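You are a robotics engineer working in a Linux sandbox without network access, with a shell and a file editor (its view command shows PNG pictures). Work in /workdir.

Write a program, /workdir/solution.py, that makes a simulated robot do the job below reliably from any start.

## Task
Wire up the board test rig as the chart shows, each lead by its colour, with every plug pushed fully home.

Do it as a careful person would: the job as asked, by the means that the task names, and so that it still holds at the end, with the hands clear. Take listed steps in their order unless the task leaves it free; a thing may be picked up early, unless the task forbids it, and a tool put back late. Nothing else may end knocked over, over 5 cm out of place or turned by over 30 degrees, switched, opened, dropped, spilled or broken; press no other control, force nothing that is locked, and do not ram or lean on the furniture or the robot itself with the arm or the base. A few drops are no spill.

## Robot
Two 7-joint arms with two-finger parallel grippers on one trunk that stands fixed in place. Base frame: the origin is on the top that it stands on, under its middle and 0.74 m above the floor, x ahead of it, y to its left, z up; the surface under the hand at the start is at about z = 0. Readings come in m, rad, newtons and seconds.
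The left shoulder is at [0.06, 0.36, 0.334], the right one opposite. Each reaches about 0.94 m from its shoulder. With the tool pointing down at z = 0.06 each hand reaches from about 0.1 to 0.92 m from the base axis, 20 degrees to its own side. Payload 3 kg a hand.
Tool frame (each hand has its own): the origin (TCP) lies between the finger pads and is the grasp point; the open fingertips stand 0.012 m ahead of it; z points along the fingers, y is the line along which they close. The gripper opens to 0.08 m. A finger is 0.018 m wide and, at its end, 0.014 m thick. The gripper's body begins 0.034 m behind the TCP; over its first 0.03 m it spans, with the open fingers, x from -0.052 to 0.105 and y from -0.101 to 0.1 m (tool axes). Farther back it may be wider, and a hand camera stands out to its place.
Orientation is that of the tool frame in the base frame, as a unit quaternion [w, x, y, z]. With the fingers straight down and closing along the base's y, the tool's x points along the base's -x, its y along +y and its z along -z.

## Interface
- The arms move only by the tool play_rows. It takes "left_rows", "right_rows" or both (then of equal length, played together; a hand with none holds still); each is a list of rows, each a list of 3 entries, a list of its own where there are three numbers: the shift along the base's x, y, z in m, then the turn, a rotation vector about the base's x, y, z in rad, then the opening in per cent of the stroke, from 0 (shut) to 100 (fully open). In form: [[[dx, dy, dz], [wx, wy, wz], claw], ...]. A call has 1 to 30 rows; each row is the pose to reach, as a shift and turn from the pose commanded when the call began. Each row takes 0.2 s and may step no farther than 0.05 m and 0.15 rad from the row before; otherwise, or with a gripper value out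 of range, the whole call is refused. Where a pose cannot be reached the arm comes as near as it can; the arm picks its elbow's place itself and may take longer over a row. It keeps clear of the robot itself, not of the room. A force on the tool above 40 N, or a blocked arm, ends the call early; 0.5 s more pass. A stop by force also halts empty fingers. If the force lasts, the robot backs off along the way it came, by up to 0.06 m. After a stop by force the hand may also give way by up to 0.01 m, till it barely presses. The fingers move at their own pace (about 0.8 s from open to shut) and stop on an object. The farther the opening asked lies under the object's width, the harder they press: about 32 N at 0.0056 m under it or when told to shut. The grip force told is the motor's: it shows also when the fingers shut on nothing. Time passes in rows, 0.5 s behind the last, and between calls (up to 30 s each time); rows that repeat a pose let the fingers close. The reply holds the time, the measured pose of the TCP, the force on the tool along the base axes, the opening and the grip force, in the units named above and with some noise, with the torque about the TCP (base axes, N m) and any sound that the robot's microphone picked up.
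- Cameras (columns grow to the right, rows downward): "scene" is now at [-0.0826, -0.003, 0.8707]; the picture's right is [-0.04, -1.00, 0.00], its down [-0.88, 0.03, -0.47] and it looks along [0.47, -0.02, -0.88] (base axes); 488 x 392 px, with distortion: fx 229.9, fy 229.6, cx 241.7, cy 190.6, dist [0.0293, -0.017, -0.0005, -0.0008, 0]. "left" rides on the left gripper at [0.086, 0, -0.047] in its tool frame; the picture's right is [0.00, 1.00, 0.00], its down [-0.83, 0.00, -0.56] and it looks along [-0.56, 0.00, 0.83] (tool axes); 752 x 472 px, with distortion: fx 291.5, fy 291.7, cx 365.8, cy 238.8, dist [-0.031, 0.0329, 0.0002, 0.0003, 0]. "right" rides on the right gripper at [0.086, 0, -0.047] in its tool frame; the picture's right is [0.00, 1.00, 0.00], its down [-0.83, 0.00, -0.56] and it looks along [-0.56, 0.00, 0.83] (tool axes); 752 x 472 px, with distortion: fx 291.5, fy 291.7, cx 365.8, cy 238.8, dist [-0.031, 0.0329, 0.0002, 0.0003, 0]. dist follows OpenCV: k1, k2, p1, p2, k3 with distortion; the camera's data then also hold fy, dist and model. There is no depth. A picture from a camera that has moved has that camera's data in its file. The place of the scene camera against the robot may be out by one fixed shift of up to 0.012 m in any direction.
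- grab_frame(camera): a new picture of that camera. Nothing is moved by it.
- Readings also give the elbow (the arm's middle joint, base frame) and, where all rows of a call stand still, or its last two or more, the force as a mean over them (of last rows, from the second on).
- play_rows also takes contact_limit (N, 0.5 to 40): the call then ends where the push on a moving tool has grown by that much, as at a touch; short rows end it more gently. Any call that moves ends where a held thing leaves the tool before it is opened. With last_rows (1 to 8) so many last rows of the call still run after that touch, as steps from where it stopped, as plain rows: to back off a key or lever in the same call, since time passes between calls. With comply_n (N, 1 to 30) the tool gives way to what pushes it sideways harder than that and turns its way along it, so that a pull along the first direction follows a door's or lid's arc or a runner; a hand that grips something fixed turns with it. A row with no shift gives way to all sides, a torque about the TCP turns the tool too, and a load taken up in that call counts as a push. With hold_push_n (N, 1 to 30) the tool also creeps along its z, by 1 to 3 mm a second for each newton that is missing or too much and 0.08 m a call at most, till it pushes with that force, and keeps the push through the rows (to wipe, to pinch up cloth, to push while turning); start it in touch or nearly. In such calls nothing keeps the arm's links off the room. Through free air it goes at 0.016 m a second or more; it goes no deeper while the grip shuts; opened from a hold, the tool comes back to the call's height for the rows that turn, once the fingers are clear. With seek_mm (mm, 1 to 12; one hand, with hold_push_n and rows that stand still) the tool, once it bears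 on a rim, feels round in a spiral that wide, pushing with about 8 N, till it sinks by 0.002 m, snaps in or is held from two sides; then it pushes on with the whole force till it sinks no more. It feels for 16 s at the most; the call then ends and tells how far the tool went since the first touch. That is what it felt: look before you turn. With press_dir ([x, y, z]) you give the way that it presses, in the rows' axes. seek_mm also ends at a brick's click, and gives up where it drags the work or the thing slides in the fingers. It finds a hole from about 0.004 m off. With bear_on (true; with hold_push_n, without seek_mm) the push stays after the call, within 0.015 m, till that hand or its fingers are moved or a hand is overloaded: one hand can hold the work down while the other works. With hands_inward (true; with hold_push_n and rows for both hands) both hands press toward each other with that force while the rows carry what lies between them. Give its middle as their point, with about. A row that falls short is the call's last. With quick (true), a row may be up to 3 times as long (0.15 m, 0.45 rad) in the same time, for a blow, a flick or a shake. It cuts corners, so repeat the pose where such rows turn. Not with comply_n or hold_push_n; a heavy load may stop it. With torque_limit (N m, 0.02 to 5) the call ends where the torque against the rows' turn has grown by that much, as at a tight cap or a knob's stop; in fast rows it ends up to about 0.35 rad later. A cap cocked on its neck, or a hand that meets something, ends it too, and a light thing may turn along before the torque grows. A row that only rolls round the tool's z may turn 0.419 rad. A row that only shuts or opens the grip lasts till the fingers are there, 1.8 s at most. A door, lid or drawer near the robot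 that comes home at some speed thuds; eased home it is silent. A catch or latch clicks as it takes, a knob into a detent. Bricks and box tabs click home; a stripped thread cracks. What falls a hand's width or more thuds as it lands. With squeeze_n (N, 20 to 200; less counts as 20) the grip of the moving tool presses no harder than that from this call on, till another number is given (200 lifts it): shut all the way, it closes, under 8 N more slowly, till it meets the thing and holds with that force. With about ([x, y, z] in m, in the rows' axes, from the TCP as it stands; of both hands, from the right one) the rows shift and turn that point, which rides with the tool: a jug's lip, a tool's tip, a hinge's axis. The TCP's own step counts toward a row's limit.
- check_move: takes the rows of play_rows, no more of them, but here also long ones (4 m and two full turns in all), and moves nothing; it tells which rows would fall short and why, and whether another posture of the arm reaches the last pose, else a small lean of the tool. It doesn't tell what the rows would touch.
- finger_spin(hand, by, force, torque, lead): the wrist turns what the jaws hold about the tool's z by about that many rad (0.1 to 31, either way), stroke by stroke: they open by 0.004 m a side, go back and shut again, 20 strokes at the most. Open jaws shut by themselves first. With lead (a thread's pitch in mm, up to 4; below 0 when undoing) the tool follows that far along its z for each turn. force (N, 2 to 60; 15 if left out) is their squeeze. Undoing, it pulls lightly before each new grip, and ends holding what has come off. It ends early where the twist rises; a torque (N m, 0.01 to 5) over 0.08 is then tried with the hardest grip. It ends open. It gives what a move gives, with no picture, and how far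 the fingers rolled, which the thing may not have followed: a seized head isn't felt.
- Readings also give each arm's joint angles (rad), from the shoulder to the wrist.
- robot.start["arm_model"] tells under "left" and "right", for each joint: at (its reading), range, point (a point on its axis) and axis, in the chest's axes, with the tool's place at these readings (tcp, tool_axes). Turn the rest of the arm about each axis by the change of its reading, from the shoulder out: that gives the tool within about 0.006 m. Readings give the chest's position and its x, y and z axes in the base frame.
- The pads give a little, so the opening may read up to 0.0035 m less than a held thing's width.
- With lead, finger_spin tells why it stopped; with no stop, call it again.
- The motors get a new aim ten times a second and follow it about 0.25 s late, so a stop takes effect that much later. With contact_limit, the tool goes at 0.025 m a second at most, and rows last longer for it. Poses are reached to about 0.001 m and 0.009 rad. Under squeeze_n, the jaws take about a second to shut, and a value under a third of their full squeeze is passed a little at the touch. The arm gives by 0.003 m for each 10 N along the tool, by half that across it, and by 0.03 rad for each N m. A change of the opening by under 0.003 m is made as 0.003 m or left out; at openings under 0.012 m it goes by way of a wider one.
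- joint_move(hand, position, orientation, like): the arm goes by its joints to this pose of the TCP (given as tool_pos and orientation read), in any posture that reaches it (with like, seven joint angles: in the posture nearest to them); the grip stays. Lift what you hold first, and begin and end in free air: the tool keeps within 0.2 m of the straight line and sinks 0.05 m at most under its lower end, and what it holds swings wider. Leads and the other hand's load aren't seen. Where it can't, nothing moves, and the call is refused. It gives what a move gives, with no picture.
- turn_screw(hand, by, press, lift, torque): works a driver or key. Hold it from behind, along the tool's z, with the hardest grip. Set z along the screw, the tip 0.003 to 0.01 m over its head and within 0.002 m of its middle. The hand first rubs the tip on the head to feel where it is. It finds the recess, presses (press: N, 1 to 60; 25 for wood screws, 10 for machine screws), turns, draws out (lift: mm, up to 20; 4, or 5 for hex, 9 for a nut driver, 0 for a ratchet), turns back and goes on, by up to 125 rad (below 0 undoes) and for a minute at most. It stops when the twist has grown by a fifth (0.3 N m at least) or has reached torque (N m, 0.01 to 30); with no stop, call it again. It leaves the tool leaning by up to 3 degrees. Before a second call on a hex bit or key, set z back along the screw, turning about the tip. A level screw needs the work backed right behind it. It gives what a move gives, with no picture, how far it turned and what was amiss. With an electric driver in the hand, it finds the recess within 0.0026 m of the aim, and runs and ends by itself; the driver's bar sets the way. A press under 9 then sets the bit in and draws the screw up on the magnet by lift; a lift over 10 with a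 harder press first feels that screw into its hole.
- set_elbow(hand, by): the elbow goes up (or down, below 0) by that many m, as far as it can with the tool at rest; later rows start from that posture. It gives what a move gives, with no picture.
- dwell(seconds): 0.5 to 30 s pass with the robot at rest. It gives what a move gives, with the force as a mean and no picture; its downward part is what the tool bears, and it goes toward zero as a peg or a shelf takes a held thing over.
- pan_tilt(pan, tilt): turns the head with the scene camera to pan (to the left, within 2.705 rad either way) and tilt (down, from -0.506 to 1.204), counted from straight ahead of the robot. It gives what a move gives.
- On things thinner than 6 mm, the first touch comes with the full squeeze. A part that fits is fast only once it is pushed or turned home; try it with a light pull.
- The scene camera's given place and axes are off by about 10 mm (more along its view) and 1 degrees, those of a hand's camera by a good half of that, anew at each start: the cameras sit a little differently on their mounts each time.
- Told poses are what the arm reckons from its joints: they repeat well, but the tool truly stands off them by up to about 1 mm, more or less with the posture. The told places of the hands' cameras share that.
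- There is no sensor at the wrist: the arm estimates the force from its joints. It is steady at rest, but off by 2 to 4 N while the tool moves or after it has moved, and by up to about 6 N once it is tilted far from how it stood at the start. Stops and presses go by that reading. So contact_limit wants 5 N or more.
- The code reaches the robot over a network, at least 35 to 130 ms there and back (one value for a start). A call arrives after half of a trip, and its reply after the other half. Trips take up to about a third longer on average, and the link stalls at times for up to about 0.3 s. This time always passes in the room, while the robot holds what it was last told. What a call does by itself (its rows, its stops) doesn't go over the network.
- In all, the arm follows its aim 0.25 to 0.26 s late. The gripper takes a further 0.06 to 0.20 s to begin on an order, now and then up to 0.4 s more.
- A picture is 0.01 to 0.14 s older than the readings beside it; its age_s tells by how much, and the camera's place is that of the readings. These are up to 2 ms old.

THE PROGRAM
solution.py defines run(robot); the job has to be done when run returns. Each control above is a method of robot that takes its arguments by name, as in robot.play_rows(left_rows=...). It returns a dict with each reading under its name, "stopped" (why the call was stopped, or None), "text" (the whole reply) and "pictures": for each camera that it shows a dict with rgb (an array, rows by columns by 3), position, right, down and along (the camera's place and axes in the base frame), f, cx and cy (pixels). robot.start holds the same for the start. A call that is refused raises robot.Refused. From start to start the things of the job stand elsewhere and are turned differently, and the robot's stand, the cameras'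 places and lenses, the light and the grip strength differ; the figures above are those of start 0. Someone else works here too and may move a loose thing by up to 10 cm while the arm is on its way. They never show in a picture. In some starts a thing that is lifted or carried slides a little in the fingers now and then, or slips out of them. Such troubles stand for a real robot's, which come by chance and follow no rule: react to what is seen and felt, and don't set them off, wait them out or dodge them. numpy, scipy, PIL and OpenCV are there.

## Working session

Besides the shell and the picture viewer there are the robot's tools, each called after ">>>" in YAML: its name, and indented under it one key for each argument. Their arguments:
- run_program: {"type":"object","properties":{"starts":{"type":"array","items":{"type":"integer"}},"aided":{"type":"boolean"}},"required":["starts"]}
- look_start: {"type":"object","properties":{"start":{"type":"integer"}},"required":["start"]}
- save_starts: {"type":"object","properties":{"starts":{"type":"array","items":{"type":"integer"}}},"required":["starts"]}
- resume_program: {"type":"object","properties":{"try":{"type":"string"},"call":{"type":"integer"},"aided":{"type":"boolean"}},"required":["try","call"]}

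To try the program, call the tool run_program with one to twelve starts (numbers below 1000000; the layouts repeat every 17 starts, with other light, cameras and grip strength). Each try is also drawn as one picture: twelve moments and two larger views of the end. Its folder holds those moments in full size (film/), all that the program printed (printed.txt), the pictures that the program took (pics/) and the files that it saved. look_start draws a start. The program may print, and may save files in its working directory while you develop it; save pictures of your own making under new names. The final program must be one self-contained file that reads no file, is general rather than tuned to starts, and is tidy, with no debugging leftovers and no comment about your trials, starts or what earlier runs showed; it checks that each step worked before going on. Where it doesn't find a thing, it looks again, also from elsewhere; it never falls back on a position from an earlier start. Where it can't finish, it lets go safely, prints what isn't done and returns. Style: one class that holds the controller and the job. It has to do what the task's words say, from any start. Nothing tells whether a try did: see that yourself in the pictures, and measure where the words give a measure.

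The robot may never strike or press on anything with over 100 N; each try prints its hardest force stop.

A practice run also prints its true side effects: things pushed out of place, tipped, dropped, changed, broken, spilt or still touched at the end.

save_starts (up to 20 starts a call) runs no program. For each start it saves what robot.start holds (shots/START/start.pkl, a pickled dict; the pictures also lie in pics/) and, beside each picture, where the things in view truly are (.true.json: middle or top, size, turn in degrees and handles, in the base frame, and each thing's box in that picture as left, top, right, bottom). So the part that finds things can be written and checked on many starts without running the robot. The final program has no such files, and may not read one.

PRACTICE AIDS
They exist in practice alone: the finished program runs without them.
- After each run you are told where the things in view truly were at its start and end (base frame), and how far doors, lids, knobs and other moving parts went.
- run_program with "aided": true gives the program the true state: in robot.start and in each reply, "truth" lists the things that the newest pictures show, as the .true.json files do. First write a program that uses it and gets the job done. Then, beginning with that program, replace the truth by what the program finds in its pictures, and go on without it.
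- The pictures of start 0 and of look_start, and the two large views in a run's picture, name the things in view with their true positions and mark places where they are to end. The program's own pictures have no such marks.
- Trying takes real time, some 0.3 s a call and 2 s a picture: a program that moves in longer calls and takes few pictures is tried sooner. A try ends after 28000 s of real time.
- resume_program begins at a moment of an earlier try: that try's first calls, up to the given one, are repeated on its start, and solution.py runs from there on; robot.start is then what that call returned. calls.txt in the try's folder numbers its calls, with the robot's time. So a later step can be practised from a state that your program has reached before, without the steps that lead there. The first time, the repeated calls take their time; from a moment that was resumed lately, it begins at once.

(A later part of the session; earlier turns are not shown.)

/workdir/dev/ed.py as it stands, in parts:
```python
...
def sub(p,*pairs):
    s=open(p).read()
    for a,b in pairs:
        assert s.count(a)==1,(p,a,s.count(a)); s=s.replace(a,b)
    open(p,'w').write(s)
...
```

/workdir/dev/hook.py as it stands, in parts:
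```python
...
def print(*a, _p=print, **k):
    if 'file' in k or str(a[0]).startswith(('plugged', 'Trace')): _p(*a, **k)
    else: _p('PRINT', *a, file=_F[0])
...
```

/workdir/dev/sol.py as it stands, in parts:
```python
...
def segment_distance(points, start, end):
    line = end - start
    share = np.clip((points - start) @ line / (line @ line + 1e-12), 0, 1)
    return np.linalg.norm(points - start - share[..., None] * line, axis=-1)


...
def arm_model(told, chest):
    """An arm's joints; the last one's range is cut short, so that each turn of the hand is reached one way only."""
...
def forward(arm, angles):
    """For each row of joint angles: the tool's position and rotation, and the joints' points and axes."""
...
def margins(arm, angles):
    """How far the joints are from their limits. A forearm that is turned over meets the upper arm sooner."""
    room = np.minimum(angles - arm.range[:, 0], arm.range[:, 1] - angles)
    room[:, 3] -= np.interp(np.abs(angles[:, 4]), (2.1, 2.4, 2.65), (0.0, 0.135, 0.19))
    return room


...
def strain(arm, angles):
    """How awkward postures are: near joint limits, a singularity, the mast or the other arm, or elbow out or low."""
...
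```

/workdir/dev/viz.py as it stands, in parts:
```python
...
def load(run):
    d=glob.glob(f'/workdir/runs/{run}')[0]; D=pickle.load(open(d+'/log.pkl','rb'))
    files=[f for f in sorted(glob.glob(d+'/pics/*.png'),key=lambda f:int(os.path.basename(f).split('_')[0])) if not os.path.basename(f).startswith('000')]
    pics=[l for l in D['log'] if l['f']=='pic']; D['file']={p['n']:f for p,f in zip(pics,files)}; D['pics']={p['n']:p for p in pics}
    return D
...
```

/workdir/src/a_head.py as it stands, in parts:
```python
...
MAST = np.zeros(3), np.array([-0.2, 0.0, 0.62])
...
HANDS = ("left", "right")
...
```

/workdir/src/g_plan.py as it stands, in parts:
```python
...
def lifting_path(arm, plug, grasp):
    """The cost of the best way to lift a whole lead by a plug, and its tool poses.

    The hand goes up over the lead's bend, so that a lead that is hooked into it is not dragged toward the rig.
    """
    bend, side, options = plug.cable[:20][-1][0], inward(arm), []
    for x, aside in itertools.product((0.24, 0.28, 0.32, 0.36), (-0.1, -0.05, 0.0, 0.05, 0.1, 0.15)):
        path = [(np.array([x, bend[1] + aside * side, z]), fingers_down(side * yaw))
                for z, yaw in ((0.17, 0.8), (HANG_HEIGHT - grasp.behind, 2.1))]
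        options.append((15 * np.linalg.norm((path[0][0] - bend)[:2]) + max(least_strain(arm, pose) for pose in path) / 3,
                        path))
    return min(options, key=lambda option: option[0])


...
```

```bash
cd /workdir; sed -n 346,680p src/h_job.py
```

```text
        _, pose = laying_pose(self.arm, step.spots, grasp)
        trail = np.array([0 if grasp.on_body else min(grasp.behind, 0.04), 0, 0])
        self.travel((np.r_[(pose[0] + trail)[:2], CARRY_HEIGHT], pose[1]), onward=[pose])
        self.move(shifted(pose, trail + [0, 0, 0.04]))
        self.move(pose, step=0.005, contact_limit=7)
        self.loose[plug.colour] = [laid_plug(pose[0] * [1, 1, 0] + [grasp.behind, 0, 0]), *self.other_plugs(plug)]
        self.release()

    def other_plugs(self, plug):
        return [other for other in self.loose[plug.colour] if other is not plug]

    def release(self):
        """Opens the fingers and takes them up. A cable may stick to one of them till they shut again."""
        self.held, cable = None, self.gap < THICKEST_CABLE
        self.set_fingers(max(self.gap + 0.009, 0.015))
        if cable:
            self.rise(CARRY_HEIGHT)
            self.set_fingers(0.0, LIGHT_GRIP)
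            self.set_fingers(0.015)
        self.rise(FREE_HEIGHT)

    def let_go(self):
        """After a step that failed: lays down whatever is held and takes the hand up out of the way."""
        if self.held and self.gap > EMPTY_GAP:
            try:
                self.draw_back(self.held.grasp)
                self.rise(CARRY_HEIGHT)
                self.lay_down(self.held)
            except RuntimeError as trouble:
                print(f"The plug is put down on the spot: {trouble}")
        if self.opening[self.hand] == 0 and self.gap > EMPTY_GAP:
            self.play([0, 0, min(0.018 - self.pose()[0][2], 0)], step=0.005, contact_limit=8)
            self.release()
        self.held = None
        if np.linalg.norm(self.force) > 12 and self.pose()[0][2] > 0.07:
            self.shed_cable(0.006, 2)
        self.rise(FREE_HEIGHT)

    def carry_out(self, step):
        """Takes a plug, and plugs it in if the step names a socket; else lays it down in a better place."""
        plug, grasp = step.plug, step.grasp
        self.take(step)
        self.held, hold = step, hold_on(self.pose(), plug, grasp)
        self.lift(plug, grasp)
        if step.lifting:
            self.lay_out(step)
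        if not step.name:
            return self.lay_down(step)
        self.check_hold(plug.shape)
        socket, step.at_socket = self.aim(plug, step.name, hold), True
        rest = self.enter(plug.shape, socket, hold)
        self.level(plug.shape, socket, hold, rest)
        self.push_home(plug.shape, socket, hold, rest)
        self.leave_socket(plug, step.name)

    def leave_socket(self, plug, name):
        self.plugged[name], self.held = plug.colour, None
        self.loose[plug.colour] = self.other_plugs(plug)
        self.set_fingers(2 * plug.shape.half_width + 0.009)
        self.play(self.rig[1] @ [-0.012, 0, 0.03], step=0.012)
        self.rise(FREE_HEIGHT)

    def aim(self, plug, name, hold):
        """Carries the plug to its socket and looks past it; gives the socket's pose as the camera sees it."""
        socket = socket_point(self.rig, name), self.rig[1]
        side = np.sign(within(socket, self.pose()[0])[1]) or 1.0

        def tool_at(back, aside, up):
            return compose(socket, compose((np.array([-plug.shape.pin - back, aside, up]), np.eye(3)), invert(hold)))

        self.travel((tool_at(0.03, 0.018 * side, 0.045)[0], self.rig[1] @ fingers_down(0, 0.25)),
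                    onward=[tool_at(0.012, 0, 0.028), tool_at(-plug.shape.pin, 0, 0)])
        for aside in (0.018, -0.018, 0.0):
            self.move(tool_at(0.012, aside * side, 0.028), hold=1)
            self.check_hold(plug.shape)
            offset = socket_offset(self.look(), self.rig, name, self.plugged)
            if offset is not None:
                return shifted(socket, offset)
        return socket

    def tip(self, shape, socket, hold):
        """Where the tip of the held plug's pin is in a socket's frame."""
        return within(socket, place(compose(self.pose(), hold), [shape.pin, 0, 0]))

    def enter(self, shape, socket, hold):
        """Feeds the pin into the socket gently; feels for the hole, also higher and lower, if it meets the rim."""
        axis, self.heard["snap"] = socket[1][:, 0], 0
        start = compose(shifted(socket, -(shape.pin + 0.005) * axis), invert(hold))
        self.move(shifted(start, [0, 0, 0.024] - 0.004 * axis))
        for up in (0.0, 0.004, -0.004):
            if self.move(shifted(start, [0, 0, up] - 0.002 * axis), step=0.005, contact_limit=12):
                raise RuntimeError("the plug bumps into something before the socket")
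            self.move(shifted(start, [0, 0, up]), hold=2)
            self.check_hold(shape)
            rest, enough = self.force, shape.entered + 0.001 * bool(up)
            self.play((enough + 0.008) * axis, step=0.0012, hold=2, contact_limit=12)
            if self.tip(shape, socket, hold)[0] > enough:
                return rest
            self.play(-0.003 * axis, hold=1)
            self.play(hold=3, hold_push_n=12, seek_mm=4, press_dir=axis.tolist())
            if "sank" in str(self.state["stopped"]):
                enough = 0.002 + 0.0015 * bool(up)
            if self.heard["snap"] or self.tip(shape, socket, hold)[0] > enough:
                return rest
            self.play(-0.011 * axis, step=0.004, hold=1)
        raise RuntimeError("the pin does not enter the socket")

    def level(self, shape, socket, hold, rest):
        """A pin that found its hole only with the hand held higher points downward: the hand leans to level it."""
        higher = self.tip(shape, socket, hold)[2]
        if higher < 0.0017 or self.heard["snap"]:
            return
        self.play((self.force - rest) * GIVE / 2, step=0.004, hold=1, contact_limit=40)
        position, rotation = self.pose()
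        for angle in np.arange(min(higher / (shape.pin + 0.003), 0.22), 0.05, -0.04):
            lean = turn(-angle * socket[1][:, 1])
            goal = socket[0] + lean @ (position - socket[0]), lean @ rotation
            if place(goal, HAND_POINTS)[:, 2].min() > 0.008:
                self.move(goal, step=0.002, hold=1, contact_limit=15)
                return

    def push_home(self, shape, socket, hold, rest):
        """Pushes till the plug snaps home, giving way to side forces. One that jams is worked up and down."""
        axis, level = socket[1][:, 0], self.pose()[0][2]
        for lift in (0, 12, -12, 20, -20):
            for _ in range(7):
                load, depth = self.force - rest, self.tip(shape, socket, hold)[0]
                push = -load @ axis
                if self.heard["snap"]:
                    return
                self.check_hold(shape)
                if push > 32 or depth > shape.pin + 0.004 or (level - self.pose()[0][2]) * np.sign(lift) > 0.006:
                    break
                ahead = np.clip(shape.pin - depth + 0.001, 0.0015, (36 - push) * GIVE)
                self.play(ahead * axis + (load + push * axis - [0, 0, lift]) * GIVE, step=0.0012, hold=2,
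                          contact_limit=40)
            self.play((self.force - rest) * GIVE, step=0.004, hold=2, contact_limit=40)
            if depth > shape.pin + 0.004:
                break
        if not self.heard["snap"]:
            raise RuntimeError("the plug does not snap home")

    # ------------------------------------------------------------ choosing the next step

    def spots(self, plug, bench, wanted):
        """The places where a plug may be laid near the rig's y = wanted."""
        ends = [SOCKETS[name] for name in self.wiring[plug.colour] if name in self.plugged]
        ends += [rig_y(self.rig, other) for other in self.other_plugs(plug)]
        return clear_spots(self.rig, bench, plug.colour, wanted, ends[0] if ends else wanted + 0.1)

    def plan_step(self, hand, plug, bench, spots, name=None, extra=0.0):
        """A hand's step that takes a plug for a socket, or else to lay it on one of some spots, with its cost."""
        scene = self.arms[hand], self.rigs[hand], self.plugged, self.missed, plug
        cost, grasp = plugging_grasp(*scene, name) if name else fetching_grasp(*scene)
        if grasp and not name:
            cost += laying_pose(self.arms[hand], spots, grasp)[0]
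        return SimpleNamespace(cost=cost + extra - 2 * plug.clarity + (hand != self.hand), hand=hand, plug=plug,
                               grasp=grasp, name=name, bench=bench, spots=spots, lifting=None, at_socket=False)

    def perform(self, steps):
        """Carries out the cheapest of some steps and tells whether it worked."""
        step = min(steps, key=lambda step: step.cost)
        if step.cost == np.inf:
            raise LookupError("a plug lies where no hand can take it")
        self.use(step.hand)
        worked = self.attempt(self.carry_out, step)
        if step.at_socket and step.name not in self.plugged:
            self.reseat(step.plug.colour, step.name)
        return worked

    def plug_one(self, colour):
        """Puts in one plug of a lead. If no grasp is fit for that, a plug is only laid in a better way."""
        bench = self.locate(colour)
        plugs = bench.plugs[colour]
        spots = {id(plug): self.spots(plug, bench, rig_y(self.rig, plug)) for plug in plugs}
        steps = [self.plan_step(hand, plug, bench, spots[id(plug)], name, extra)
                 for hand in HANDS for extra, plug, name in pair_up(self.rig, plugs, self.free_sockets(colour))]
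        if all(step.cost == np.inf for step in steps):
            steps = [self.plan_step(hand, plug, bench, spots[id(plug)]) for hand in HANDS for plug in plugs]
        self.perform(steps)

    def shift_lead(self, colour, slot):
        """Moves a lead to a slot nearby, plug by plug, the leading one first."""
        way = np.sign(slot - np.mean([rig_y(self.rig, plug) for plug in self.loose[colour]]))
        overview = self.look_down(place(self.rig, [-0.16, slot - 0.05 * way, 0]), 0.24)
        for side in (way, -way):
            def rank(plug):
                return -side * plug.middle[1]

            bench = self.locate(colour, rank)
            plug = min(bench.plugs[colour], key=rank)
            spots = self.spots(plug, overview, slot + side * LEAD_WIDTH / 2)
            if not self.perform([self.plan_step(hand, plug, bench, spots) for hand in HANDS]):
                return

    def lift_lead(self, colour, slot):
        """Lifts a lead out from among the others and lays it in a slot, the held plug on the hand's inward side."""
        overview = self.look_down(place(self.rig, [-0.16, slot, 0]), 0.24)
        bench, steps = self.locate(colour), []
        for hand, plug in itertools.product(HANDS, bench.plugs[colour]):
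            arm, rig = self.arms[hand], self.rigs[hand]
            aside = inward(arm) * LEAD_WIDTH / 2
            spots = clear_spots(rig, overview, colour, slot - aside, slot + 4 * aside, (0.0, 2 * aside))
            step = self.plan_step(hand, plug, bench, spots)
            step.spots = self.spots(plug, bench, rig_y(rig, plug))
            if step.grasp:
                lifting, step.lifting = lifting_path(arm, plug, step.grasp)
                landing, step.far_spot, step.landing = landing_path(arm, rig, spots, step.grasp)
                far_y = within(rig, step.far_spot)[1]
                step.near_spots = clear_spots(rig, overview, colour, far_y + 2 * aside, far_y)
                step.cost += lifting + landing if step.grasp.behind < 0.065 else np.inf
            steps.append(step)
        self.perform(steps)

    # ------------------------------------------------------------ checking the sockets

    def plug_in(self, colour, name):
        """Looks at a socket from above; gives the plug of this colour that sticks in it, or None."""
        for aside in (0.0, 0.03, -0.03):
            bench = self.look_down(place(self.rig, [0, SOCKETS[name] + aside, 0]), 0.15, nearest=-0.03)
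            plug = plug_at_socket(bench, (socket_point(self.rig, name), self.rig[1]), colour)
            if plug and (plug.out < OUT_LIMIT or aside):
                return plug
        return None

    def reseat(self, colour, name):
        """Pushes a plug home that sticks in its socket only in part, if there is one."""
        plug = self.plug_in(colour, name)
        if plug is None:
            return
        socket = socket_point(self.rig, name), self.rig[1]
        grasp = socket_grasp(self.rig, plug, socket)
        self.travel((np.r_[grasp.tool[0][:2], CLEAR_HEIGHT], grasp.tool[1]), onward=[grasp.tool])
        self.opening[self.hand] = grasp.opening
        self.move(shifted(grasp.tool, [0, 0, 0.03]), hold=2)
        if self.move(grasp.tool, step=0.003, contact_limit=7):
            raise RuntimeError("something lies under the hand")
        self.set_fingers(0.0)
        self.check_hold(plug.shape)
        self.held = SimpleNamespace(plug=plug, grasp=grasp, spots=self.spots(plug, plug.bench, SOCKETS[name]))
        self.heard["snap"] = 0
        self.push_home(plug.shape, socket, compose(invert(self.pose()), plug.pose), self.force)
        self.leave_socket(plug, name)

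    def inspect(self):
        """Looks at every plug that was put in, and sees to those that are missing or stand out.

        For each pop that was heard, the plug that stands out farthest counts among these.
        """
        out = {}
        for name in sorted(self.plugged, key=lambda name: inward(self.arm) * SOCKETS[name]):
            plug = self.plug_in(self.plugged[name], name)
            out[name] = plug.out if plug else np.inf
        faulty = [name for rank, name in enumerate(sorted(out, key=out.get, reverse=True))
                  if out[name] > OUT_LIMIT or rank < self.heard["pop"]]
        for name in faulty:
            self.attempt(self.reseat, self.plugged.pop(name), name)
        self.heard["pop"] = 0
        if faulty:
            raise RuntimeError(f"the plug was not home in {', '.join(faulty)}")

    # ------------------------------------------------------------ the job

    def attempt(self, action, *arguments):
        """Does something and tells whether it worked; if not, says why and frees the hand."""
        try:
            action(*arguments)
            return True
        except (RuntimeError, self.robot.Refused) as trouble:
            print(f"Trouble: {trouble}")
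        for _ in range(2):
            with contextlib.suppress(RuntimeError, self.robot.Refused):
                self.let_go()
                break
        return False

    def connect(self, colour):
        attempts, self.missed = 0, []
        while self.free_sockets(colour):
            if attempts == 8:
                raise LookupError("its plug cannot be brought home")
            count = len(self.plugged)
            self.attempt(self.plug_one, colour)
            attempts = 0 if len(self.plugged) > count else attempts + 1

    def choose_action(self, colours):
        """A lead to go on with, and what to do with it. One that is half in or out of sight comes first."""
        for colour in colours:
            if len(self.free_sockets(colour)) == 1:
                return colour, self.connect
        if len(colours) > 1:
            self.attempt(self.survey)
        for colour in colours:
            if not self.loose[colour]:
                return colour, self.locate
        colour, slot, lifted = next_action(self.rig, self.wiring, {colour: self.loose[colour] for colour in colours},
                                           self.linked, [colour for colour in colours if self.moves[colour] < 3])
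        if slot is None:
            return colour, self.connect
        self.moves[colour], self.missed = self.moves[colour] + 1, []
        return colour, functools.partial(self.lift_lead if lifted else self.shift_lead, slot=slot)

    def wire_up(self):
        """Sorts and connects the leads, till all have had their turn or a plug is heard to pop out."""
        waiting = set()
        for _ in range(30):
            colours = [colour for colour in self.wiring if self.free_sockets(colour) and colour not in waiting]
            if not colours or self.heard["pop"]:
                return
            colour, action = self.choose_action(colours)
            try:
                self.attempt(action, colour)
            except LookupError as trouble:
                print(f"The {colour} lead has to wait: {trouble}")
                waiting.add(colour)

    def run(self):
        self.wiring = CHART
        if any(self.attempt(self.find_rig) for _ in range(3)):
            for _ in range(5):
                self.wire_up()
                if self.attempt(self.inspect) and not any(map(self.free_sockets, self.wiring)):
                    break
        self.attempt(self.park)
        for colour in self.wiring:
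            for name in self.free_sockets(colour):
                print(f"Not done: the {colour} lead is not in the socket {name}.")


def run(robot):
    RigWirer(robot).run()
```

```bash
cd /workdir; cat dev/hook.py; cat dev/mk.sh; cat dev/t78.py; ls runs | tail -20
```

```text
# ================= practice only
import pickle as _pk, functools as _ft, traceback as _tb
np.set_printoptions(precision=1, suppress=True, linewidth=250)
_LOG = []; _F = [None]; _ST = SimpleNamespace(n=0, pic=None, truth=None, clock=0)
def _say(*a): print(*a, file=_F[0], flush=True)
def _pose(p): return '%s e%s' % (np.asarray(p[0]) * 1000, Rotation.from_matrix(p[1]).as_euler('xyz', degrees=True))
def _fmt(v):
    if isinstance(v, tuple) and len(v) == 2 and getattr(v[1], 'shape', 0) == (3, 3): return _pose(v)
    if isinstance(v, np.ndarray): return str(v * 1000) if v.size <= 7 else 'arr'
    if isinstance(v, SimpleNamespace):
        if hasattr(v, 'clarity'): return '<%s %s yaw %.0f c%.2f%s>' % (v.colour, v.middle * 1000, np.degrees(yaw_of(v.pose[1])), v.clarity, ' out %.1f' % (v.out * 1000) if hasattr(v, 'out') else '')
        if hasattr(v, 'tilt'): return '<at %s yaw %.1f tilt %.2f b%d l%d h%d>' % (v.point[:2] * 1000, v.yaw, v.tilt, v.bodies, v.lying, v.hanging)
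        if hasattr(v, 'lifting'): return '%s %s %s >%s %s land %s cost %.1f' % ('PLUG' if v.name else 'FETCH', v.hand[0], _fmt(v.plug), v.name or '%.0f' % (getattr(v, 'near_spots', v.spots)[0][1][1] * 1000), _fmt(v.grasp), _fmt(getattr(v, 'far_spot', None)), v.cost)
        if hasattr(v, 'plugs'): return ' '.join(_fmt(p) for c in v.plugs for p in v.plugs[c])
        return '_'
    if isinstance(v, (list, tuple)): return '(' + ', '.join(_fmt(x) for x in v) + ')'
    if isinstance(v, set): return str([tuple(x) for x in v])
    if isinstance(v, dict): return '{}'
    if isinstance(v, float): return '%.3f' % v
    return str(v)[:60]
def _slim(v):
    if isinstance(v, SimpleNamespace):
        if hasattr(v, 'grid'): return ('bench', _slim(v.view))
        if hasattr(v, 'lifting'): return SimpleNamespace(**{k: _slim(x) for k, x in vars(v).items() if 'spots' not in k})
        if hasattr(v, 'lens') or hasattr(v, 'clarity'): return SimpleNamespace(**{k: x for k, x in vars(v).items() if k not in ('rgb', 'bench', 'bodies', 'lying', 'hanging')})
        return v
    if isinstance(v, np.ndarray): return v if v.size < 400 else None
    if isinstance(v, list) and len(v) > 100: return None
    if isinstance(v, (list, tuple)): return type(v)(_slim(x) for x in v)
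    if isinstance(v, dict): return {k: _slim(x) for k, x in v.items()}
    return v if isinstance(v, (str, int, float, type(None), np.number)) else None
class _Proxy:
    def __init__(s, r): s.r = r; s.start = r.start; s.Refused = r.Refused
    def __getattr__(s, name):
        def call(**kw):
            _ST.n += 1
            try: l = getattr(s.r, name)(**kw)
            except s.r.Refused as e: _say('   #%d REFUSED' % _ST.n, name, e, np.array(kw.get('position', 0)) * 1000, np.array(kw.get('like', 0))); raise
            if name == 'grab_frame':
                _ST.pic = (_ST.n + 4, kw['camera']); _ST.truth = l.get('truth')
                _LOG.append(dict(f='pic', n=_ST.n, cam=kw['camera'], truth=_ST.truth, pic={k: v for k, v in l['pictures'][kw['camera']].items() if k != 'rgb'}))
                _say('   #%d PIC' % _ST.n); return l
            h = kw.get('hand') or ('left' if 'left_rows' in kw else 'right'); _ST.clock = l['clock']
            cmd = np.array(kw[h + '_rows'][-1][0]) * 1000 if name == 'play_rows' else ''
            _say('   #%d %s %s t%.0f' % (_ST.n, name[:5], h[0], l['clock']), cmd, '->', np.array(l[h + '_tool_pos']) * 1000, 'F', np.array(l.get(h + '_mean force', l[h + '_force'])), 'g%.1f' % (l[h + '_finger_gap'] * 1000),
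                 'q', np.array(l[h + '_joint angles']) if name != 'play_rows' or kw.get('contact_limit') == 10 else '', l.get('heard') or '', 'STOP ' + l['stopped'][:130] if l['stopped'] else '', l['text'][:300] if 'seek_mm' in kw else '')
            _LOG.append(dict(f='call', n=_ST.n, name=name, hand=h, state={k: v for k, v in l.items() if k not in ('pictures', 'text', 'truth')}))
            return l
        return call
def _wrap(f, method, before, cond=lambda a, k: True):
    @_ft.wraps(f)
    def g(*a, **k):
        b = a[1:] if method else a
        if before: _say('>', f.__name__, _fmt([x for x in b if not hasattr(x, 'grid') and not callable(x)]))
        try: r = f(*a, **k)
        except Exception as e:
            if before: _say('!!', f.__name__, repr(e))
            raise
        if not cond(a, k): return r
        if f.__name__ == 'look': r.pic = _ST.pic; return r
        if f.__name__ == 'fit_plug': _say('=', 'fit', _pose(a[3]), '->', _pose(r[0]), '%d/%d' % (r[1].sum(), len(r[1])))
        elif r is not None or not before: _say('=', f.__name__, _fmt(r))
        _LOG.append(dict(f=f.__name__, n=_ST.n, args=_slim(b), kw=k, ret=_slim(r), pic=_ST.pic))
        if f.__name__ in ('approach', 'aim') and _ST.truth:
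            col = b[0].colour if f.__name__ != 'look_down' else 'none'
            _say('  truth', [(np.array(t['centre']) * 1000, t['yaw'] + 90, t['tilt']) for t in _ST.truth if t['name'] == col + ' test plug'])
        return r
    return g
for _n in ('flatten', 'approach', 'carry_out', 'lay_out', 'aim', 'enter', 'push_home', 'level', 'let_go', 'lay_down', 'shed_cable', 'reseat', 'inspect', 'measure_rig', 'locate', 'check_plugs', 'read_chart', 'pull_out'):
    if hasattr(RigWirer, _n): setattr(RigWirer, _n, _wrap(getattr(RigWirer, _n), True, True))
for _n in ('look_down', 'look'): setattr(RigWirer, _n, _wrap(getattr(RigWirer, _n), True, False))
for _n in ('adjust', 'socket_offset', 'next_action', 'crossings', 'sweep_start', 'laying_pose', 'plug_at_socket', 'hold_on'):
    if _n != 'hold_on': globals()[_n] = _wrap(globals()[_n], False, False)
fit_plug = _wrap(fit_plug, False, False, lambda a, k: a[5] not in (4.0, 5.0))
def print(*a, _p=print, **k):
    if 'file' in k or str(a[0]).startswith(('plugged', 'Trace')): _p(*a, **k)
    else: _p('PRINT', *a, file=_F[0])
def run(robot):
    _F[0] = open('notes.txt', 'w'); w = RigWirer(_Proxy(robot))
    try: w.run()
    except Exception: _say(_tb.format_exc()); print('Trace', _tb.format_exc()[-400:])
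    print('plugged', len(w.plugged), 't', _ST.clock, 'calls', _ST.n)
    _pk.dump(dict(log=_LOG, rigs=w.rigs, nominal=w.nominal, error=w.mount_error, plugged=w.plugged), open('log.pkl', 'wb'))
cd /workdir; cat src/[a-h]_*.py > dev/sol.py
if [ "$1" = final ]; then cp dev/sol.py solution.py; else cat dev/sol.py dev/hook.py $1 > solution.py; fi
python3 -c "import solution" && python3 -m pyflakes dev/sol.py 2>/dev/null; rm -rf __pycache__
from viz import *
import time
np.set_printoptions(precision=2,suppress=True,linewidth=200)
B,OK=pickle.load(open('/tmp/bound.pkl','rb'))
S=pickle.load(open(glob.glob('/workdir/shots/*/start.pkl')[0],'rb'))
arms={h:arm_model(S['arm_model'][h],np.array(S['chest position'])) for h in HANDS}
for r,n,h,q in [b for b in B if b[3][4]>2.75][::14]:
    p=forward(arms[h],q[None])[0][0]; t=time.time(); pose,like=ways_out(arms[h],q,p)[0]
    way=q+np.linspace(0,1,9)[:,None]*(like-q); T=forward(arms[h],way)
    print(r,n,p,q,'->',pose[0],like,'minz %.2f'%T[0][:,2].min(),'stray %.2f'%segment_distance(T[0],p,pose[0]).max(),'st',strain(arms[h],way).round(0)[::2],'%.1fs'%(time.time()-t))
def show(arm,q,corners,onward,gentle,tol=0.015):
    t=time.time(); path=plan_path(arm,np.array(q),corners,onward,tol,gentle)
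    for pose,like in path: print('  ',pose[0],like,'m%.2f'%margins(arm,like[None]).min(),'s%.1f'%strain(arm,like[None])[0])
    print('%.1fs'%(time.time()-t)); return path[-1][1]
P=lambda x,y,z,yaw=0,t=0:(np.array([x,y,z]),fingers_down(yaw,t))
L,R=arms['left'],arms['right']
print('red supply+'); q=show(L,[1.1,-0.1,-0.5,2.7,0.2,0.9,0.4],[P(.342,.137,.15,0,-.35),P(.282,.115,.135,-.12,.48)],[P(.282,.115,.016,-.12,.48),P(.282,.115,.096,-.12,.48),P(.40,.361,.095,0,.48),P(.40,.361,.05,0,.48)],False)
show(L,[2.3,0.4,-1.,2.7,2.5,-0.1,-1.3],[P(.282,.115,.095,-.12,.48),P(.355,.343,.095,0,.25)],[P(.373,.361,.078,0,.48),P(.40,.361,.05,0,.48)],True)
print('black'); q=show(R,[2,0.5,-1.1,2,0.7,1.3,0.6],[P(.36,.04,.15,0,-.35),P(.297,.035,.135,1.0,.48)],[P(.297,.035,.016,1,.48),P(.297,.035,.096,1,.48),P(.40,.139,.095,0,.48),P(.40,.139,.05,0,.48)],False)
print('lift'); show(R,[2.3,0.7,-1.2,2.5,1.1,0.7,0.2],[P(.328,-.006,.095,0.05,0),P(.24,.011,.17,.8),P(.24,.011,.495,2.1)],[P(.24,.11,.495,2.7)],True,0.025)
print('lift'); show(R,[2.3,0.7,-1.2,2.5,1.1,0.7,0.2],[P(.328,-.006,.095,0.05,0),P(.28,.011,.17,.8),P(.28,.011,.495,2.1)],[P(.24,.11,.495,2.7)],True,0.025)
017_start46
017_start48
018_start51
018_start58
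019_start58
020_start58
021_start51
022_start20
022_start31
022_start35
022_start63
023_start18
024_start5
025_start5
026_start19
026_start21
026_start23
026_start48
027_start23
028_start21
```

View /workdir/start0/pics/000_scene.png

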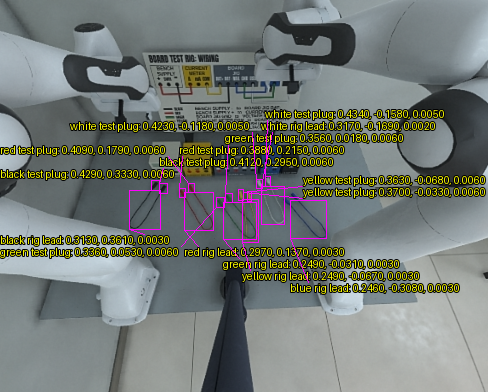

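```bash
cd /workdir; grep -h REFUSED runs/02[2-8]*/notes.txt | cut -c1-330 | head -40; cat dev/ev.py
```

```text
   #729 REFUSED joint_move it found no way there; nothing moved [349.  192.9  94.6] [ 2.1  0.5 -1.1  2.7  2.5  0.  -1.4]
   #1096 REFUSED joint_move it found no way there; nothing moved [223.9 231.8 240. ] [ 2.7  1.3 -2.2  2.9  0.8  1.8 -0.2]
   #1106 REFUSED joint_move it found no way there; nothing moved [ 224.4 -238.5  240. ] [ 2.7  1.3 -2.2  2.9  0.8  1.8 -0.3]
   #1181 REFUSED joint_move it found no way there; nothing moved [223.9 231.8 240. ] [ 2.7  1.3 -2.2  2.9  0.8  1.8 -0.2]
   #1191 REFUSED joint_move it found no way there; nothing moved [ 224.4 -238.5  240. ] [ 2.7  1.3 -2.2  2.9  0.8  1.8 -0.3]
   #1269 REFUSED joint_move it found no way there; nothing moved [223.9 231.8 240. ] [ 2.7  1.3 -2.2  2.9  0.8  1.8 -0.2]
   #1279 REFUSED joint_move it found no way there; nothing moved [ 224.4 -238.5  240. ] [ 2.7  1.3 -2.2  2.9  0.8  1.8 -0.3]
   #1354 REFUSED joint_move it found no way there; nothing moved [223.9 231.8 240. ] [ 2.7  1.3 -2.2  2.9  0.8  1.8 -0.2]
   #1364 REFUSED joint_move it found no way there; nothing moved [ 224.4 -238.5  240. ] [ 2.7  1.3 -2.2  2.9  0.8  1.8 -0.3]
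   #140 REFUSED joint_move it found no way there; nothing moved [378.7 367.2  95. ] [ 1.9  0.9 -1.5  2.9  1.7  0.7 -1.1]
   #179 REFUSED joint_move it found no way there; nothing moved [280.  128.  393.3] [ 2.6  0.9 -1.9  1.9  0.9  1.6 -1.1]
   #320 REFUSED joint_move it found no way there; nothing moved [237.1 216.7 135. ] [ 2.1  0.8 -0.9  1.8  0.3  1.1  2.1]
   #401 REFUSED joint_move it found no way there; nothing moved [264.9 195.8 136.8] [ 2.1  0.7 -0.9  1.9  0.4  1.   1.8]
   #403 REFUSED joint_move it found no way there; nothing moved [244.9 202.8 135. ] [ 2.1  0.8 -0.9  1.9  0.3  1.   2. ]
   #410 REFUSED joint_move it found no way there; nothing moved [271.1 188.  135. ] [ 2.1  0.7 -0.9  1.9  0.3  0.9  1.8]
   #317 REFUSED joint_move it found no way there; nothing moved [222.6 215.1 135. ] [ 2.   0.6 -0.7  2.   0.2  0.8  1.7]
   #404 REFUSED joint_move it found no way there; nothing moved [252.8 223.2 135. ] [ 2.   0.6 -0.8  1.9  0.6  0.8  0.7]
   #499 REFUSED joint_move it found no way there; nothing moved [242.9 233.9 135. ] [ 2.   0.6 -0.7  2.1 -0.   0.5  1.3]
   #580 REFUSED joint_move it found no way there; nothing moved [243.6 239.1 135. ] [ 0.8 -0.4 -0.   3.   2.8 -0.1 -2.7]
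   #108 REFUSED joint_move it found no way there; nothing moved [399.6 242.6  97.3] [ 2.   0.5 -1.2  2.7  2.3  0.2 -1.4]
   #188 REFUSED joint_move it found no way there; nothing moved [ 280.  -134.9  467.8] [ 2.5  0.9 -1.9  1.7  0.8  1.7 -1.4]
   #74 REFUSED joint_move it found no way there; nothing moved [331.3 299.5 240.8] [ 1.2 -1.4 -1.   3.  -1.2  1.5  1.7]
   #76 REFUSED joint_move it found no way there; nothing moved [335.6 327.8 240.2] [ 1.2 -1.7 -1.1  3.  -1.4  1.8  1.6]
   #79 REFUSED joint_move it found no way there; nothing moved [331.5 300.  240.3] [ 1.2 -1.3 -0.9  3.  -1.2  1.4  1.6]
   #82 REFUSED joint_move it found no way there; nothing moved [335.4 329.  240.6] [ 1.2 -1.7 -1.1  3.  -1.4  1.8  1.6]
   #85 REFUSED joint_move it found no way there; nothing moved [331.3 301.  240.7] [ 2.5  1.7 -1.9  3.   1.2  1.5 -0. ]
   #137 REFUSED joint_move it found no way there; nothing moved [327.9 266.8  97.1] [ 2.3  0.4 -1.5  2.9  2.5  0.1 -1.7]
   #145 REFUSED joint_move it found no way there; nothing moved [335.1 153.  232.4] [-0.  -0.8  0.9  2.9  0.7  0.7  0.2]
   #173 REFUSED joint_move it found no way there; nothing moved [347.3 304.6  94.4] [ 2.1  0.4 -1.5  2.9  2.5  0.2 -1.8]
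   #202 REFUSED joint_move it found no way there; nothing moved [347.4 305.   97.4] [ 2.1  0.4 -1.5  2.9  2.5  0.2 -1.8]
   #233 REFUSED joint_move it found no way there; nothing moved [347.4 305.5  95.1] [ 2.1  0.5 -1.5  2.9  2.5  0.2 -1.8]
   #262 REFUSED joint_move it found no way there; nothing moved [347.5 304.6  97.3] [ 2.1  0.4 -1.5  2.9  2.6  0.2 -1.8]
   #291 REFUSED joint_move it found no way there; nothing moved [347.4 305.2  97.9] [ 2.2  0.4 -1.5  2.9  2.5  0.2 -1.8]
   #321 REFUSED joint_move it found no way there; nothing moved [347.5 304.4  95.4] [ 2.1  0.4 -1.5  2.9  2.5  0.2 -1.8]
   #362 REFUSED joint_move it found no way there; nothing moved [240.   11.4 170. ] [ 2.8  1.3 -1.7  2.6  1.3  1.4 -0.6]
   #365 REFUSED joint_move it found no way there; nothing moved [240.   11.4 242.2] [ 2.8  1.4 -1.9  2.5  1.2  1.6 -0.9]
   #403 REFUSED joint_move it found no way there; nothing moved [240.  -11.1 242.2] [ 2.8  1.5 -1.9  2.6  1.3  1.7 -0.9]
   #1021 REFUSED joint_move it found no way there; nothing moved [344.7 275.7  94.7] [ 2.2  0.5 -1.4  2.9  2.5  0.2 -1.7]
   #1024 REFUSED joint_move it found no way there; nothing moved [350.9 342.8  94.6] [ 2.   0.4 -1.6  2.9  2.5  0.3 -2. ]
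   #1057 REFUSED joint_move it found no way there; nothing moved [341.5 304.9  94.8] [ 2.2  0.5 -1.5  2.9  2.6  0.2 -1.8]
import sys,re
for run in sys.argv[1:]:
    print('==',run); last=''; n=0; out=[]
    for l in open(f'/workdir/runs/{run}/notes.txt'):
        m=re.match(r'   #(\d+) ',l)
        if m: n=int(m.group(1))
        l=re.sub(r'\s+',' ',l.strip())
        if l.startswith('> carry_out'):
            g=re.match(r'> carry_out \((\w+) (\w) <(\w+) \[ ?(\S+) (\S+) \S+ ?\] yaw (\S+) c(\S+)> >(.*?) <at \[ ?(\S+) .*?\] yaw (\S+) tilt (\S+) (.*)> land (.*) cost (\S+)\)',l).groups()
            land='' if g[12]=='None' else 'L%.0f,%.0f'%tuple(float(x) for x in g[12].strip('[] ').split()[:2])
            out.append(f"#{n} {'' if g[0]=='PLUG' else 'FETCH '}{g[1]} {g[2]} {float(g[3]):.0f},{float(g[4]):.0f} y{g[5]} c{float(g[6]):.1f} >{g[7].split()[-1]} {'@%.0f '%float(g[8]) if g[0]!='PLUG' else ''}s{g[9]} {g[11].replace('b0 ','').replace('l0 ','').replace('h0','')} {land}")
        elif l.startswith('!!'):
            msg=l.split(' ',2)[2]
            if msg!=last: out.append(f'   #{n} {l[:110].replace("RuntimeError","")}')
            last=msg; continue
        elif l.startswith(('> shed','> reseat','> pull_out')) or 'REFUSED' in l: out.append(f'   #{n} {l[:50]}')
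        elif 'clock:' in l or ('STOP' in l and re.search('sank|felt|seek|spiral',l)): out.append(f'   #{n} seek')
        elif 'STOP' in l and 'changed by' not in l: out.append(f'   #{n} '+l[l.find('STOP'):][:100])
        elif ' pop' in l: out.append(f'   #{n} POP')
        elif l.startswith("= next_action"): out.append("#"+l[13:])
        elif l.startswith("PRINT The"): out.append('   '+l[:70])
        elif 'thud' in l: out.append(f'   #{n} thud')
        last=''
    import os
    if os.environ.get('Q'): out=[o for i,o in enumerate(out) if 'seek' not in o and (o[0]!='#' or 'FETCH' in o or ' L' in o or any(x[0]!='#' and 'seek' not in x for x in __import__('itertools').takewhile(lambda x:x[0]!='#',out[i+1:])))]
    print('\n'.join(out))
```

```bash
cd /workdir/dev; cat viz.py | head -20; cat > t80.py <<'E'
from viz import *
import re
np.set_printoptions(precision=2,suppress=True,linewidth=200)
S=pickle.load(open(glob.glob('/workdir/shots/*/start.pkl')[0],'rb'))
arms={h:arm_model(S['arm_model'][h],np.array(S['chest position'])) for h in HANDS}
print(arms['left'].range.T)
rows=[]
for f in sorted(glob.glob('/workdir/runs/02[0-8]*/log.pkl')):
    D=pickle.load(open(f,'rb'))
    for e in D['log']:
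        if e['f']=='call' and e['name']=='joint_move':
            q=np.array(e['state'][e['hand']+'_joint angles']); arm=arms[e['hand']]
            T=forward(arm,q[None]); el=T[2][0,3]
            rows.append((segment_distance(el,*MAST),margins(arm,q[None])[0,0],f.split('/')[-2],e['n'],q,el,T[0][0]))
print(len(rows))
for r in sorted(rows,key=lambda r:r[0])[:12]: print('%.3f %.2f'%r[:2],*r[2:])
print()
for r in sorted(rows,key=lambda r:r[1])[:8]: print('%.3f %.2f'%r[:2],*r[2:])
for q in ([2.8,1.3,-1.7,2.6,1.3,1.4,-0.6],[2.8,1.4,-1.9,2.5,1.2,1.6,-0.9],[2.6,.9,-1.9,1.9,.9,1.6,-1.1],[2.7,1.3,-2.2,2.9,.8,1.8,-.2]):
  for h in HANDS:
    T=forward(arms[h],np.array([q])); el=T[2][0,3]; print(h,q,el,segment_distance(el,*MAST),T[0][0],strain(arms[h],np.array([q])))
E
python3 t80.py
```

```text
import sys; sys.path.insert(0,'/workdir/dev')
from sol import *
def crop(view,share,pose,shape,size=240,half=None,text=''):
    c=project(view,place(pose,[-0.014,0,0])); d=within(view.pose,place(pose,[-0.014,0,0]))[2]
    half=half or 0.03*291/d; k=size/(2*half)
    M=np.array([[-k,0,size/2+k*c[0]],[0,-k,size/2+k*c[1]]])
    a=cv2.warpAffine(view.rgb,M,(size,size),flags=cv2.INTER_CUBIC); a=np.clip(a*(120/max(np.median(view.rgb),40)),0,255).astype(np.uint8)
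    b=cv2.warpAffine((share*255).astype(np.uint8),M,(size,size),flags=cv2.INTER_LINEAR); b=np.dstack([b]*3)
    pts,_=outline(view,pose,shape)
    for p in np.r_[project(view,place(pose,pts)),project(view,place(pose,[[shape.pin,0,0]]))]:
        q=M@np.r_[p,1]
        cv2.circle(b,(int(q[0]*8),int(q[1]*8)),8,(255,0,255),-1,cv2.LINE_AA,3); cv2.circle(a,(int(q[0]*8),int(q[1]*8)),4,(0,255,255),-1,cv2.LINE_AA,3)
    cv2.putText(a,text,(2,12),0,0.4,(255,0,255),1)
    return np.hstack([a,b])
def sheet(ims,cols,out='/tmp/m.png'):
    H=max(i.shape[0] for i in ims);W=max(i.shape[1] for i in ims)
    M=np.zeros((H*((len(ims)+cols-1)//cols),W*cols,3),np.uint8)
    for k,im in enumerate(ims): M[k//cols*H:k//cols*H+im.shape[0],k%cols*W:k%cols*W+im.shape[1]]=im
    cv2.imwrite(out,M[...,::-1])
import pickle,glob,os
[[-2.86 -1.73 -2.86  0.1  -2.86 -0.58 -3.  ]
 [ 2.86  1.73  2.86  3.04  2.86  3.12  2.08]]
2996
0.132 0.54 026_start48 1628 [ 2.33  1.25 -2.37  3.03  0.52  1.59 -0.71] [-0.09 -0.12  0.49] [ 0.23 -0.39  0.24]
0.133 0.54 026_start48 1551 [ 2.33  1.25 -2.37  3.03  0.52  1.59 -0.71] [-0.09 -0.12  0.49] [ 0.23 -0.39  0.24]
0.134 0.53 026_start48 1475 [ 2.33  1.24 -2.38  3.03  0.51  1.59 -0.71] [-0.09 -0.12  0.49] [ 0.23 -0.39  0.24]
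0.136 0.43 022_start31 767 [ 2.43  1.19 -2.13  3.03  1.15  1.2  -1.11] [-0.1  -0.13  0.49] [ 0.34 -0.32  0.21]
0.137 0.43 022_start31 778 [ 2.43  1.19 -2.13  3.03  1.15  1.2  -1.1 ] [-0.1  -0.13  0.49] [ 0.34 -0.32  0.21]
0.137 0.39 026_start48 454 [ 2.47  1.28 -2.31  2.82  0.62  1.85 -3.02] [-0.13 -0.13  0.48] [ 0.25 -0.28  0.29]
0.137 0.38 022_start31 490 [ 2.48  1.29 -2.31  2.82  0.64  1.86 -3.  ] [-0.13 -0.14  0.47] [ 0.24 -0.28  0.29]
0.138 0.34 026_start48 456 [ 2.52  1.31 -2.24  2.9   0.7   1.83 -2.95] [-0.14 -0.14  0.46] [ 0.23 -0.28  0.26]
0.140 0.32 022_start31 492 [ 2.54  1.32 -2.24  2.9   0.71  1.84 -2.92] [-0.14 -0.14  0.46] [ 0.23 -0.27  0.26]
0.142 2.33 026_start21 87 [-0.53 -1.43  1.19  3.03  1.15  1.22  0.03] [-0.17  0.14  0.41] [0.34 0.29 0.22]
0.149 0.38 022_start35 462 [ 2.48  1.01 -1.68  2.5   1.12  0.65  0.04] [-0.1   0.13  0.51] [0.45 0.04 0.27]
0.150 0.48 026_start48 818 [ 2.38  0.99 -1.66  3.03  1.42  0.76 -0.23] [-0.07 -0.12  0.51] [ 0.35 -0.33  0.14]

0.215 0.00 022_start31 704 [ 2.86  1.46 -1.77  2.82  1.34  1.19  0.04] [-0.22 -0.2   0.38] [ 0.32 -0.1   0.22]
0.219 0.00 026_start21 331 [ 2.86  1.55 -1.77  2.93  1.39  1.25 -0.08] [-0.22  0.19  0.36] [0.32 0.15 0.22]
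0.207 0.00 026_start21 1541 [ 2.86  1.18 -1.82  2.85  1.22  1.01  0.01] [-0.19  0.2   0.47] [0.32 0.12 0.21]
0.229 0.01 026_start21 1445 [ 2.86  0.73 -1.52  2.82  1.25  0.46  0.08] [-0.12  0.22  0.57] [0.29 0.06 0.14]
0.213 0.02 026_start21 1041 [ 2.85  0.84 -1.5   2.83  1.29  0.53  0.17] [-0.15  0.21  0.54] [0.3  0.08 0.14]
0.203 0.02 026_start21 1238 [ 2.84  1.15 -1.81  2.83  1.21  0.97  0.02] [-0.18  0.2   0.48] [0.33 0.11 0.21]
0.202 0.02 026_start21 1579 [ 2.84  1.2  -1.84  2.85  1.28  1.02 -0.2 ] [-0.19  0.2   0.47] [0.33 0.11 0.22]
0.202 0.03 026_start21 1276 [ 2.84  1.16 -1.84  2.85  1.32  0.98 -0.35] [-0.18  0.2   0.48] [0.33 0.11 0.22]
left [2.8, 1.3, -1.7, 2.6, 1.3, 1.4, -0.6] [-0.2   0.18  0.43] 0.19018906749365402 [0.25 0.01 0.18] [5.78]
right [2.8, 1.3, -1.7, 2.6, 1.3, 1.4, -0.6] [-0.2  -0.18  0.43] 0.19011664793937325 [ 0.25 -0.01  0.18] [5.78]
left [2.8, 1.4, -1.9, 2.5, 1.2, 1.6, -0.9] [-0.2   0.18  0.41] 0.1951529775617399 [ 0.24 -0.01  0.26] [5.97]
right [2.8, 1.4, -1.9, 2.5, 1.2, 1.6, -0.9] [-0.2  -0.18  0.41] 0.19509258672579838 [0.24 0.01 0.26] [5.97]
left [2.6, 0.9, -1.9, 1.9, 0.9, 1.6, -1.1] [-0.1   0.17  0.55] 0.19008762594682715 [ 0.26 -0.14  0.42] [1.46]
right [2.6, 0.9, -1.9, 1.9, 0.9, 1.6, -1.1] [-0.1  -0.17  0.55] 0.1900903486510054 [0.26 0.14 0.42] [1.46]
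left [2.7, 1.3, -2.2, 2.9, 0.8, 1.8, -0.2] [-0.17  0.18  0.47] 0.1767066875130563 [0.22 0.23 0.24] [6.13]
right [2.7, 1.3, -2.2, 2.9, 0.8, 1.8, -0.2] [-0.17 -0.18  0.47] 0.17666869514616876 [ 0.22 -0.23  0.24] [6.13]
```

```bash
cd /workdir; python3 - <<'E'
import sys; sys.path.insert(0,'/workdir/dev')
from ed import *
sub('g_plan.py',("(0.24, 0.28, 0.32, 0.36)","(0.27, 0.3, 0.33, 0.36)"))
E
sh dev/mk.sh; grep -n "0.27, 0.3" src/g_plan.py; ls -l --time-style=full-iso runs/026*/notes.txt runs/022*/notes.txt; ls -l --time-style=full-iso runs/026_start19 | head; for r in runs/026*; do ls $r/pics | wc -l; done
```

```text
183:    for x, aside in itertools.product((0.27, 0.3, 0.33, 0.36), (-0.1, -0.05, 0.0, 0.05, 0.1, 0.15)):
-rw-r--r-- 1 agent agent 106810 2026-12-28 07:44:38.044622841 +0000 runs/022_start20/notes.txt
-rw-r--r-- 1 agent agent 196864 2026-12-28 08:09:35.494672895 +0000 runs/022_start31/notes.txt
-rw-r--r-- 1 agent agent  81069 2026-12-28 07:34:39.268421339 +0000 runs/022_start35/notes.txt
-rw-r--r-- 1 agent agent  88464 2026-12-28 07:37:40.837940255 +0000 runs/022_start63/notes.txt
-rw-r--r-- 1 agent agent  91087 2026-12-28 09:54:09.633400656 +0000 runs/026_start19/notes.txt
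-rw-r--r-- 1 agent agent 250219 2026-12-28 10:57:34.894228897 +0000 runs/026_start21/notes.txt
-rw-r--r-- 1 agent agent 128593 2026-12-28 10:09:11.894086401 +0000 runs/026_start23/notes.txt
-rw-r--r-- 1 agent agent 229793 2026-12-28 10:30:38.366934557 +0000 runs/026_start48/notes.txt
total 2676
-rw-r--r-- 1 agent agent   14070 1970-01-01 00:00:00.000000000 +0000 calls.txt
drwxr-xr-x 2 agent agent    4096 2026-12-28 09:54:32.830867601 +0000 film
-rw-r--r-- 1 agent agent 1021106 1970-01-01 00:00:00.000000000 +0000 film.png
-rw-r--r-- 1 agent agent 1480226 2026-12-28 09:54:09.666866885 +0000 log.pkl
-rw-r--r-- 1 agent agent   91087 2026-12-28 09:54:09.633400656 +0000 notes.txt
drwxr-xr-x 2 agent agent   12288 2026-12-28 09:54:05.250325254 +0000 pics
-rw-r--r-- 1 agent agent      30 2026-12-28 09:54:09.633400656 +0000 printed.txt
-rw-r--r-- 1 agent agent   96426 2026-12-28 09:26:55.878992748 +0000 solution.py
182
382
256
534
```

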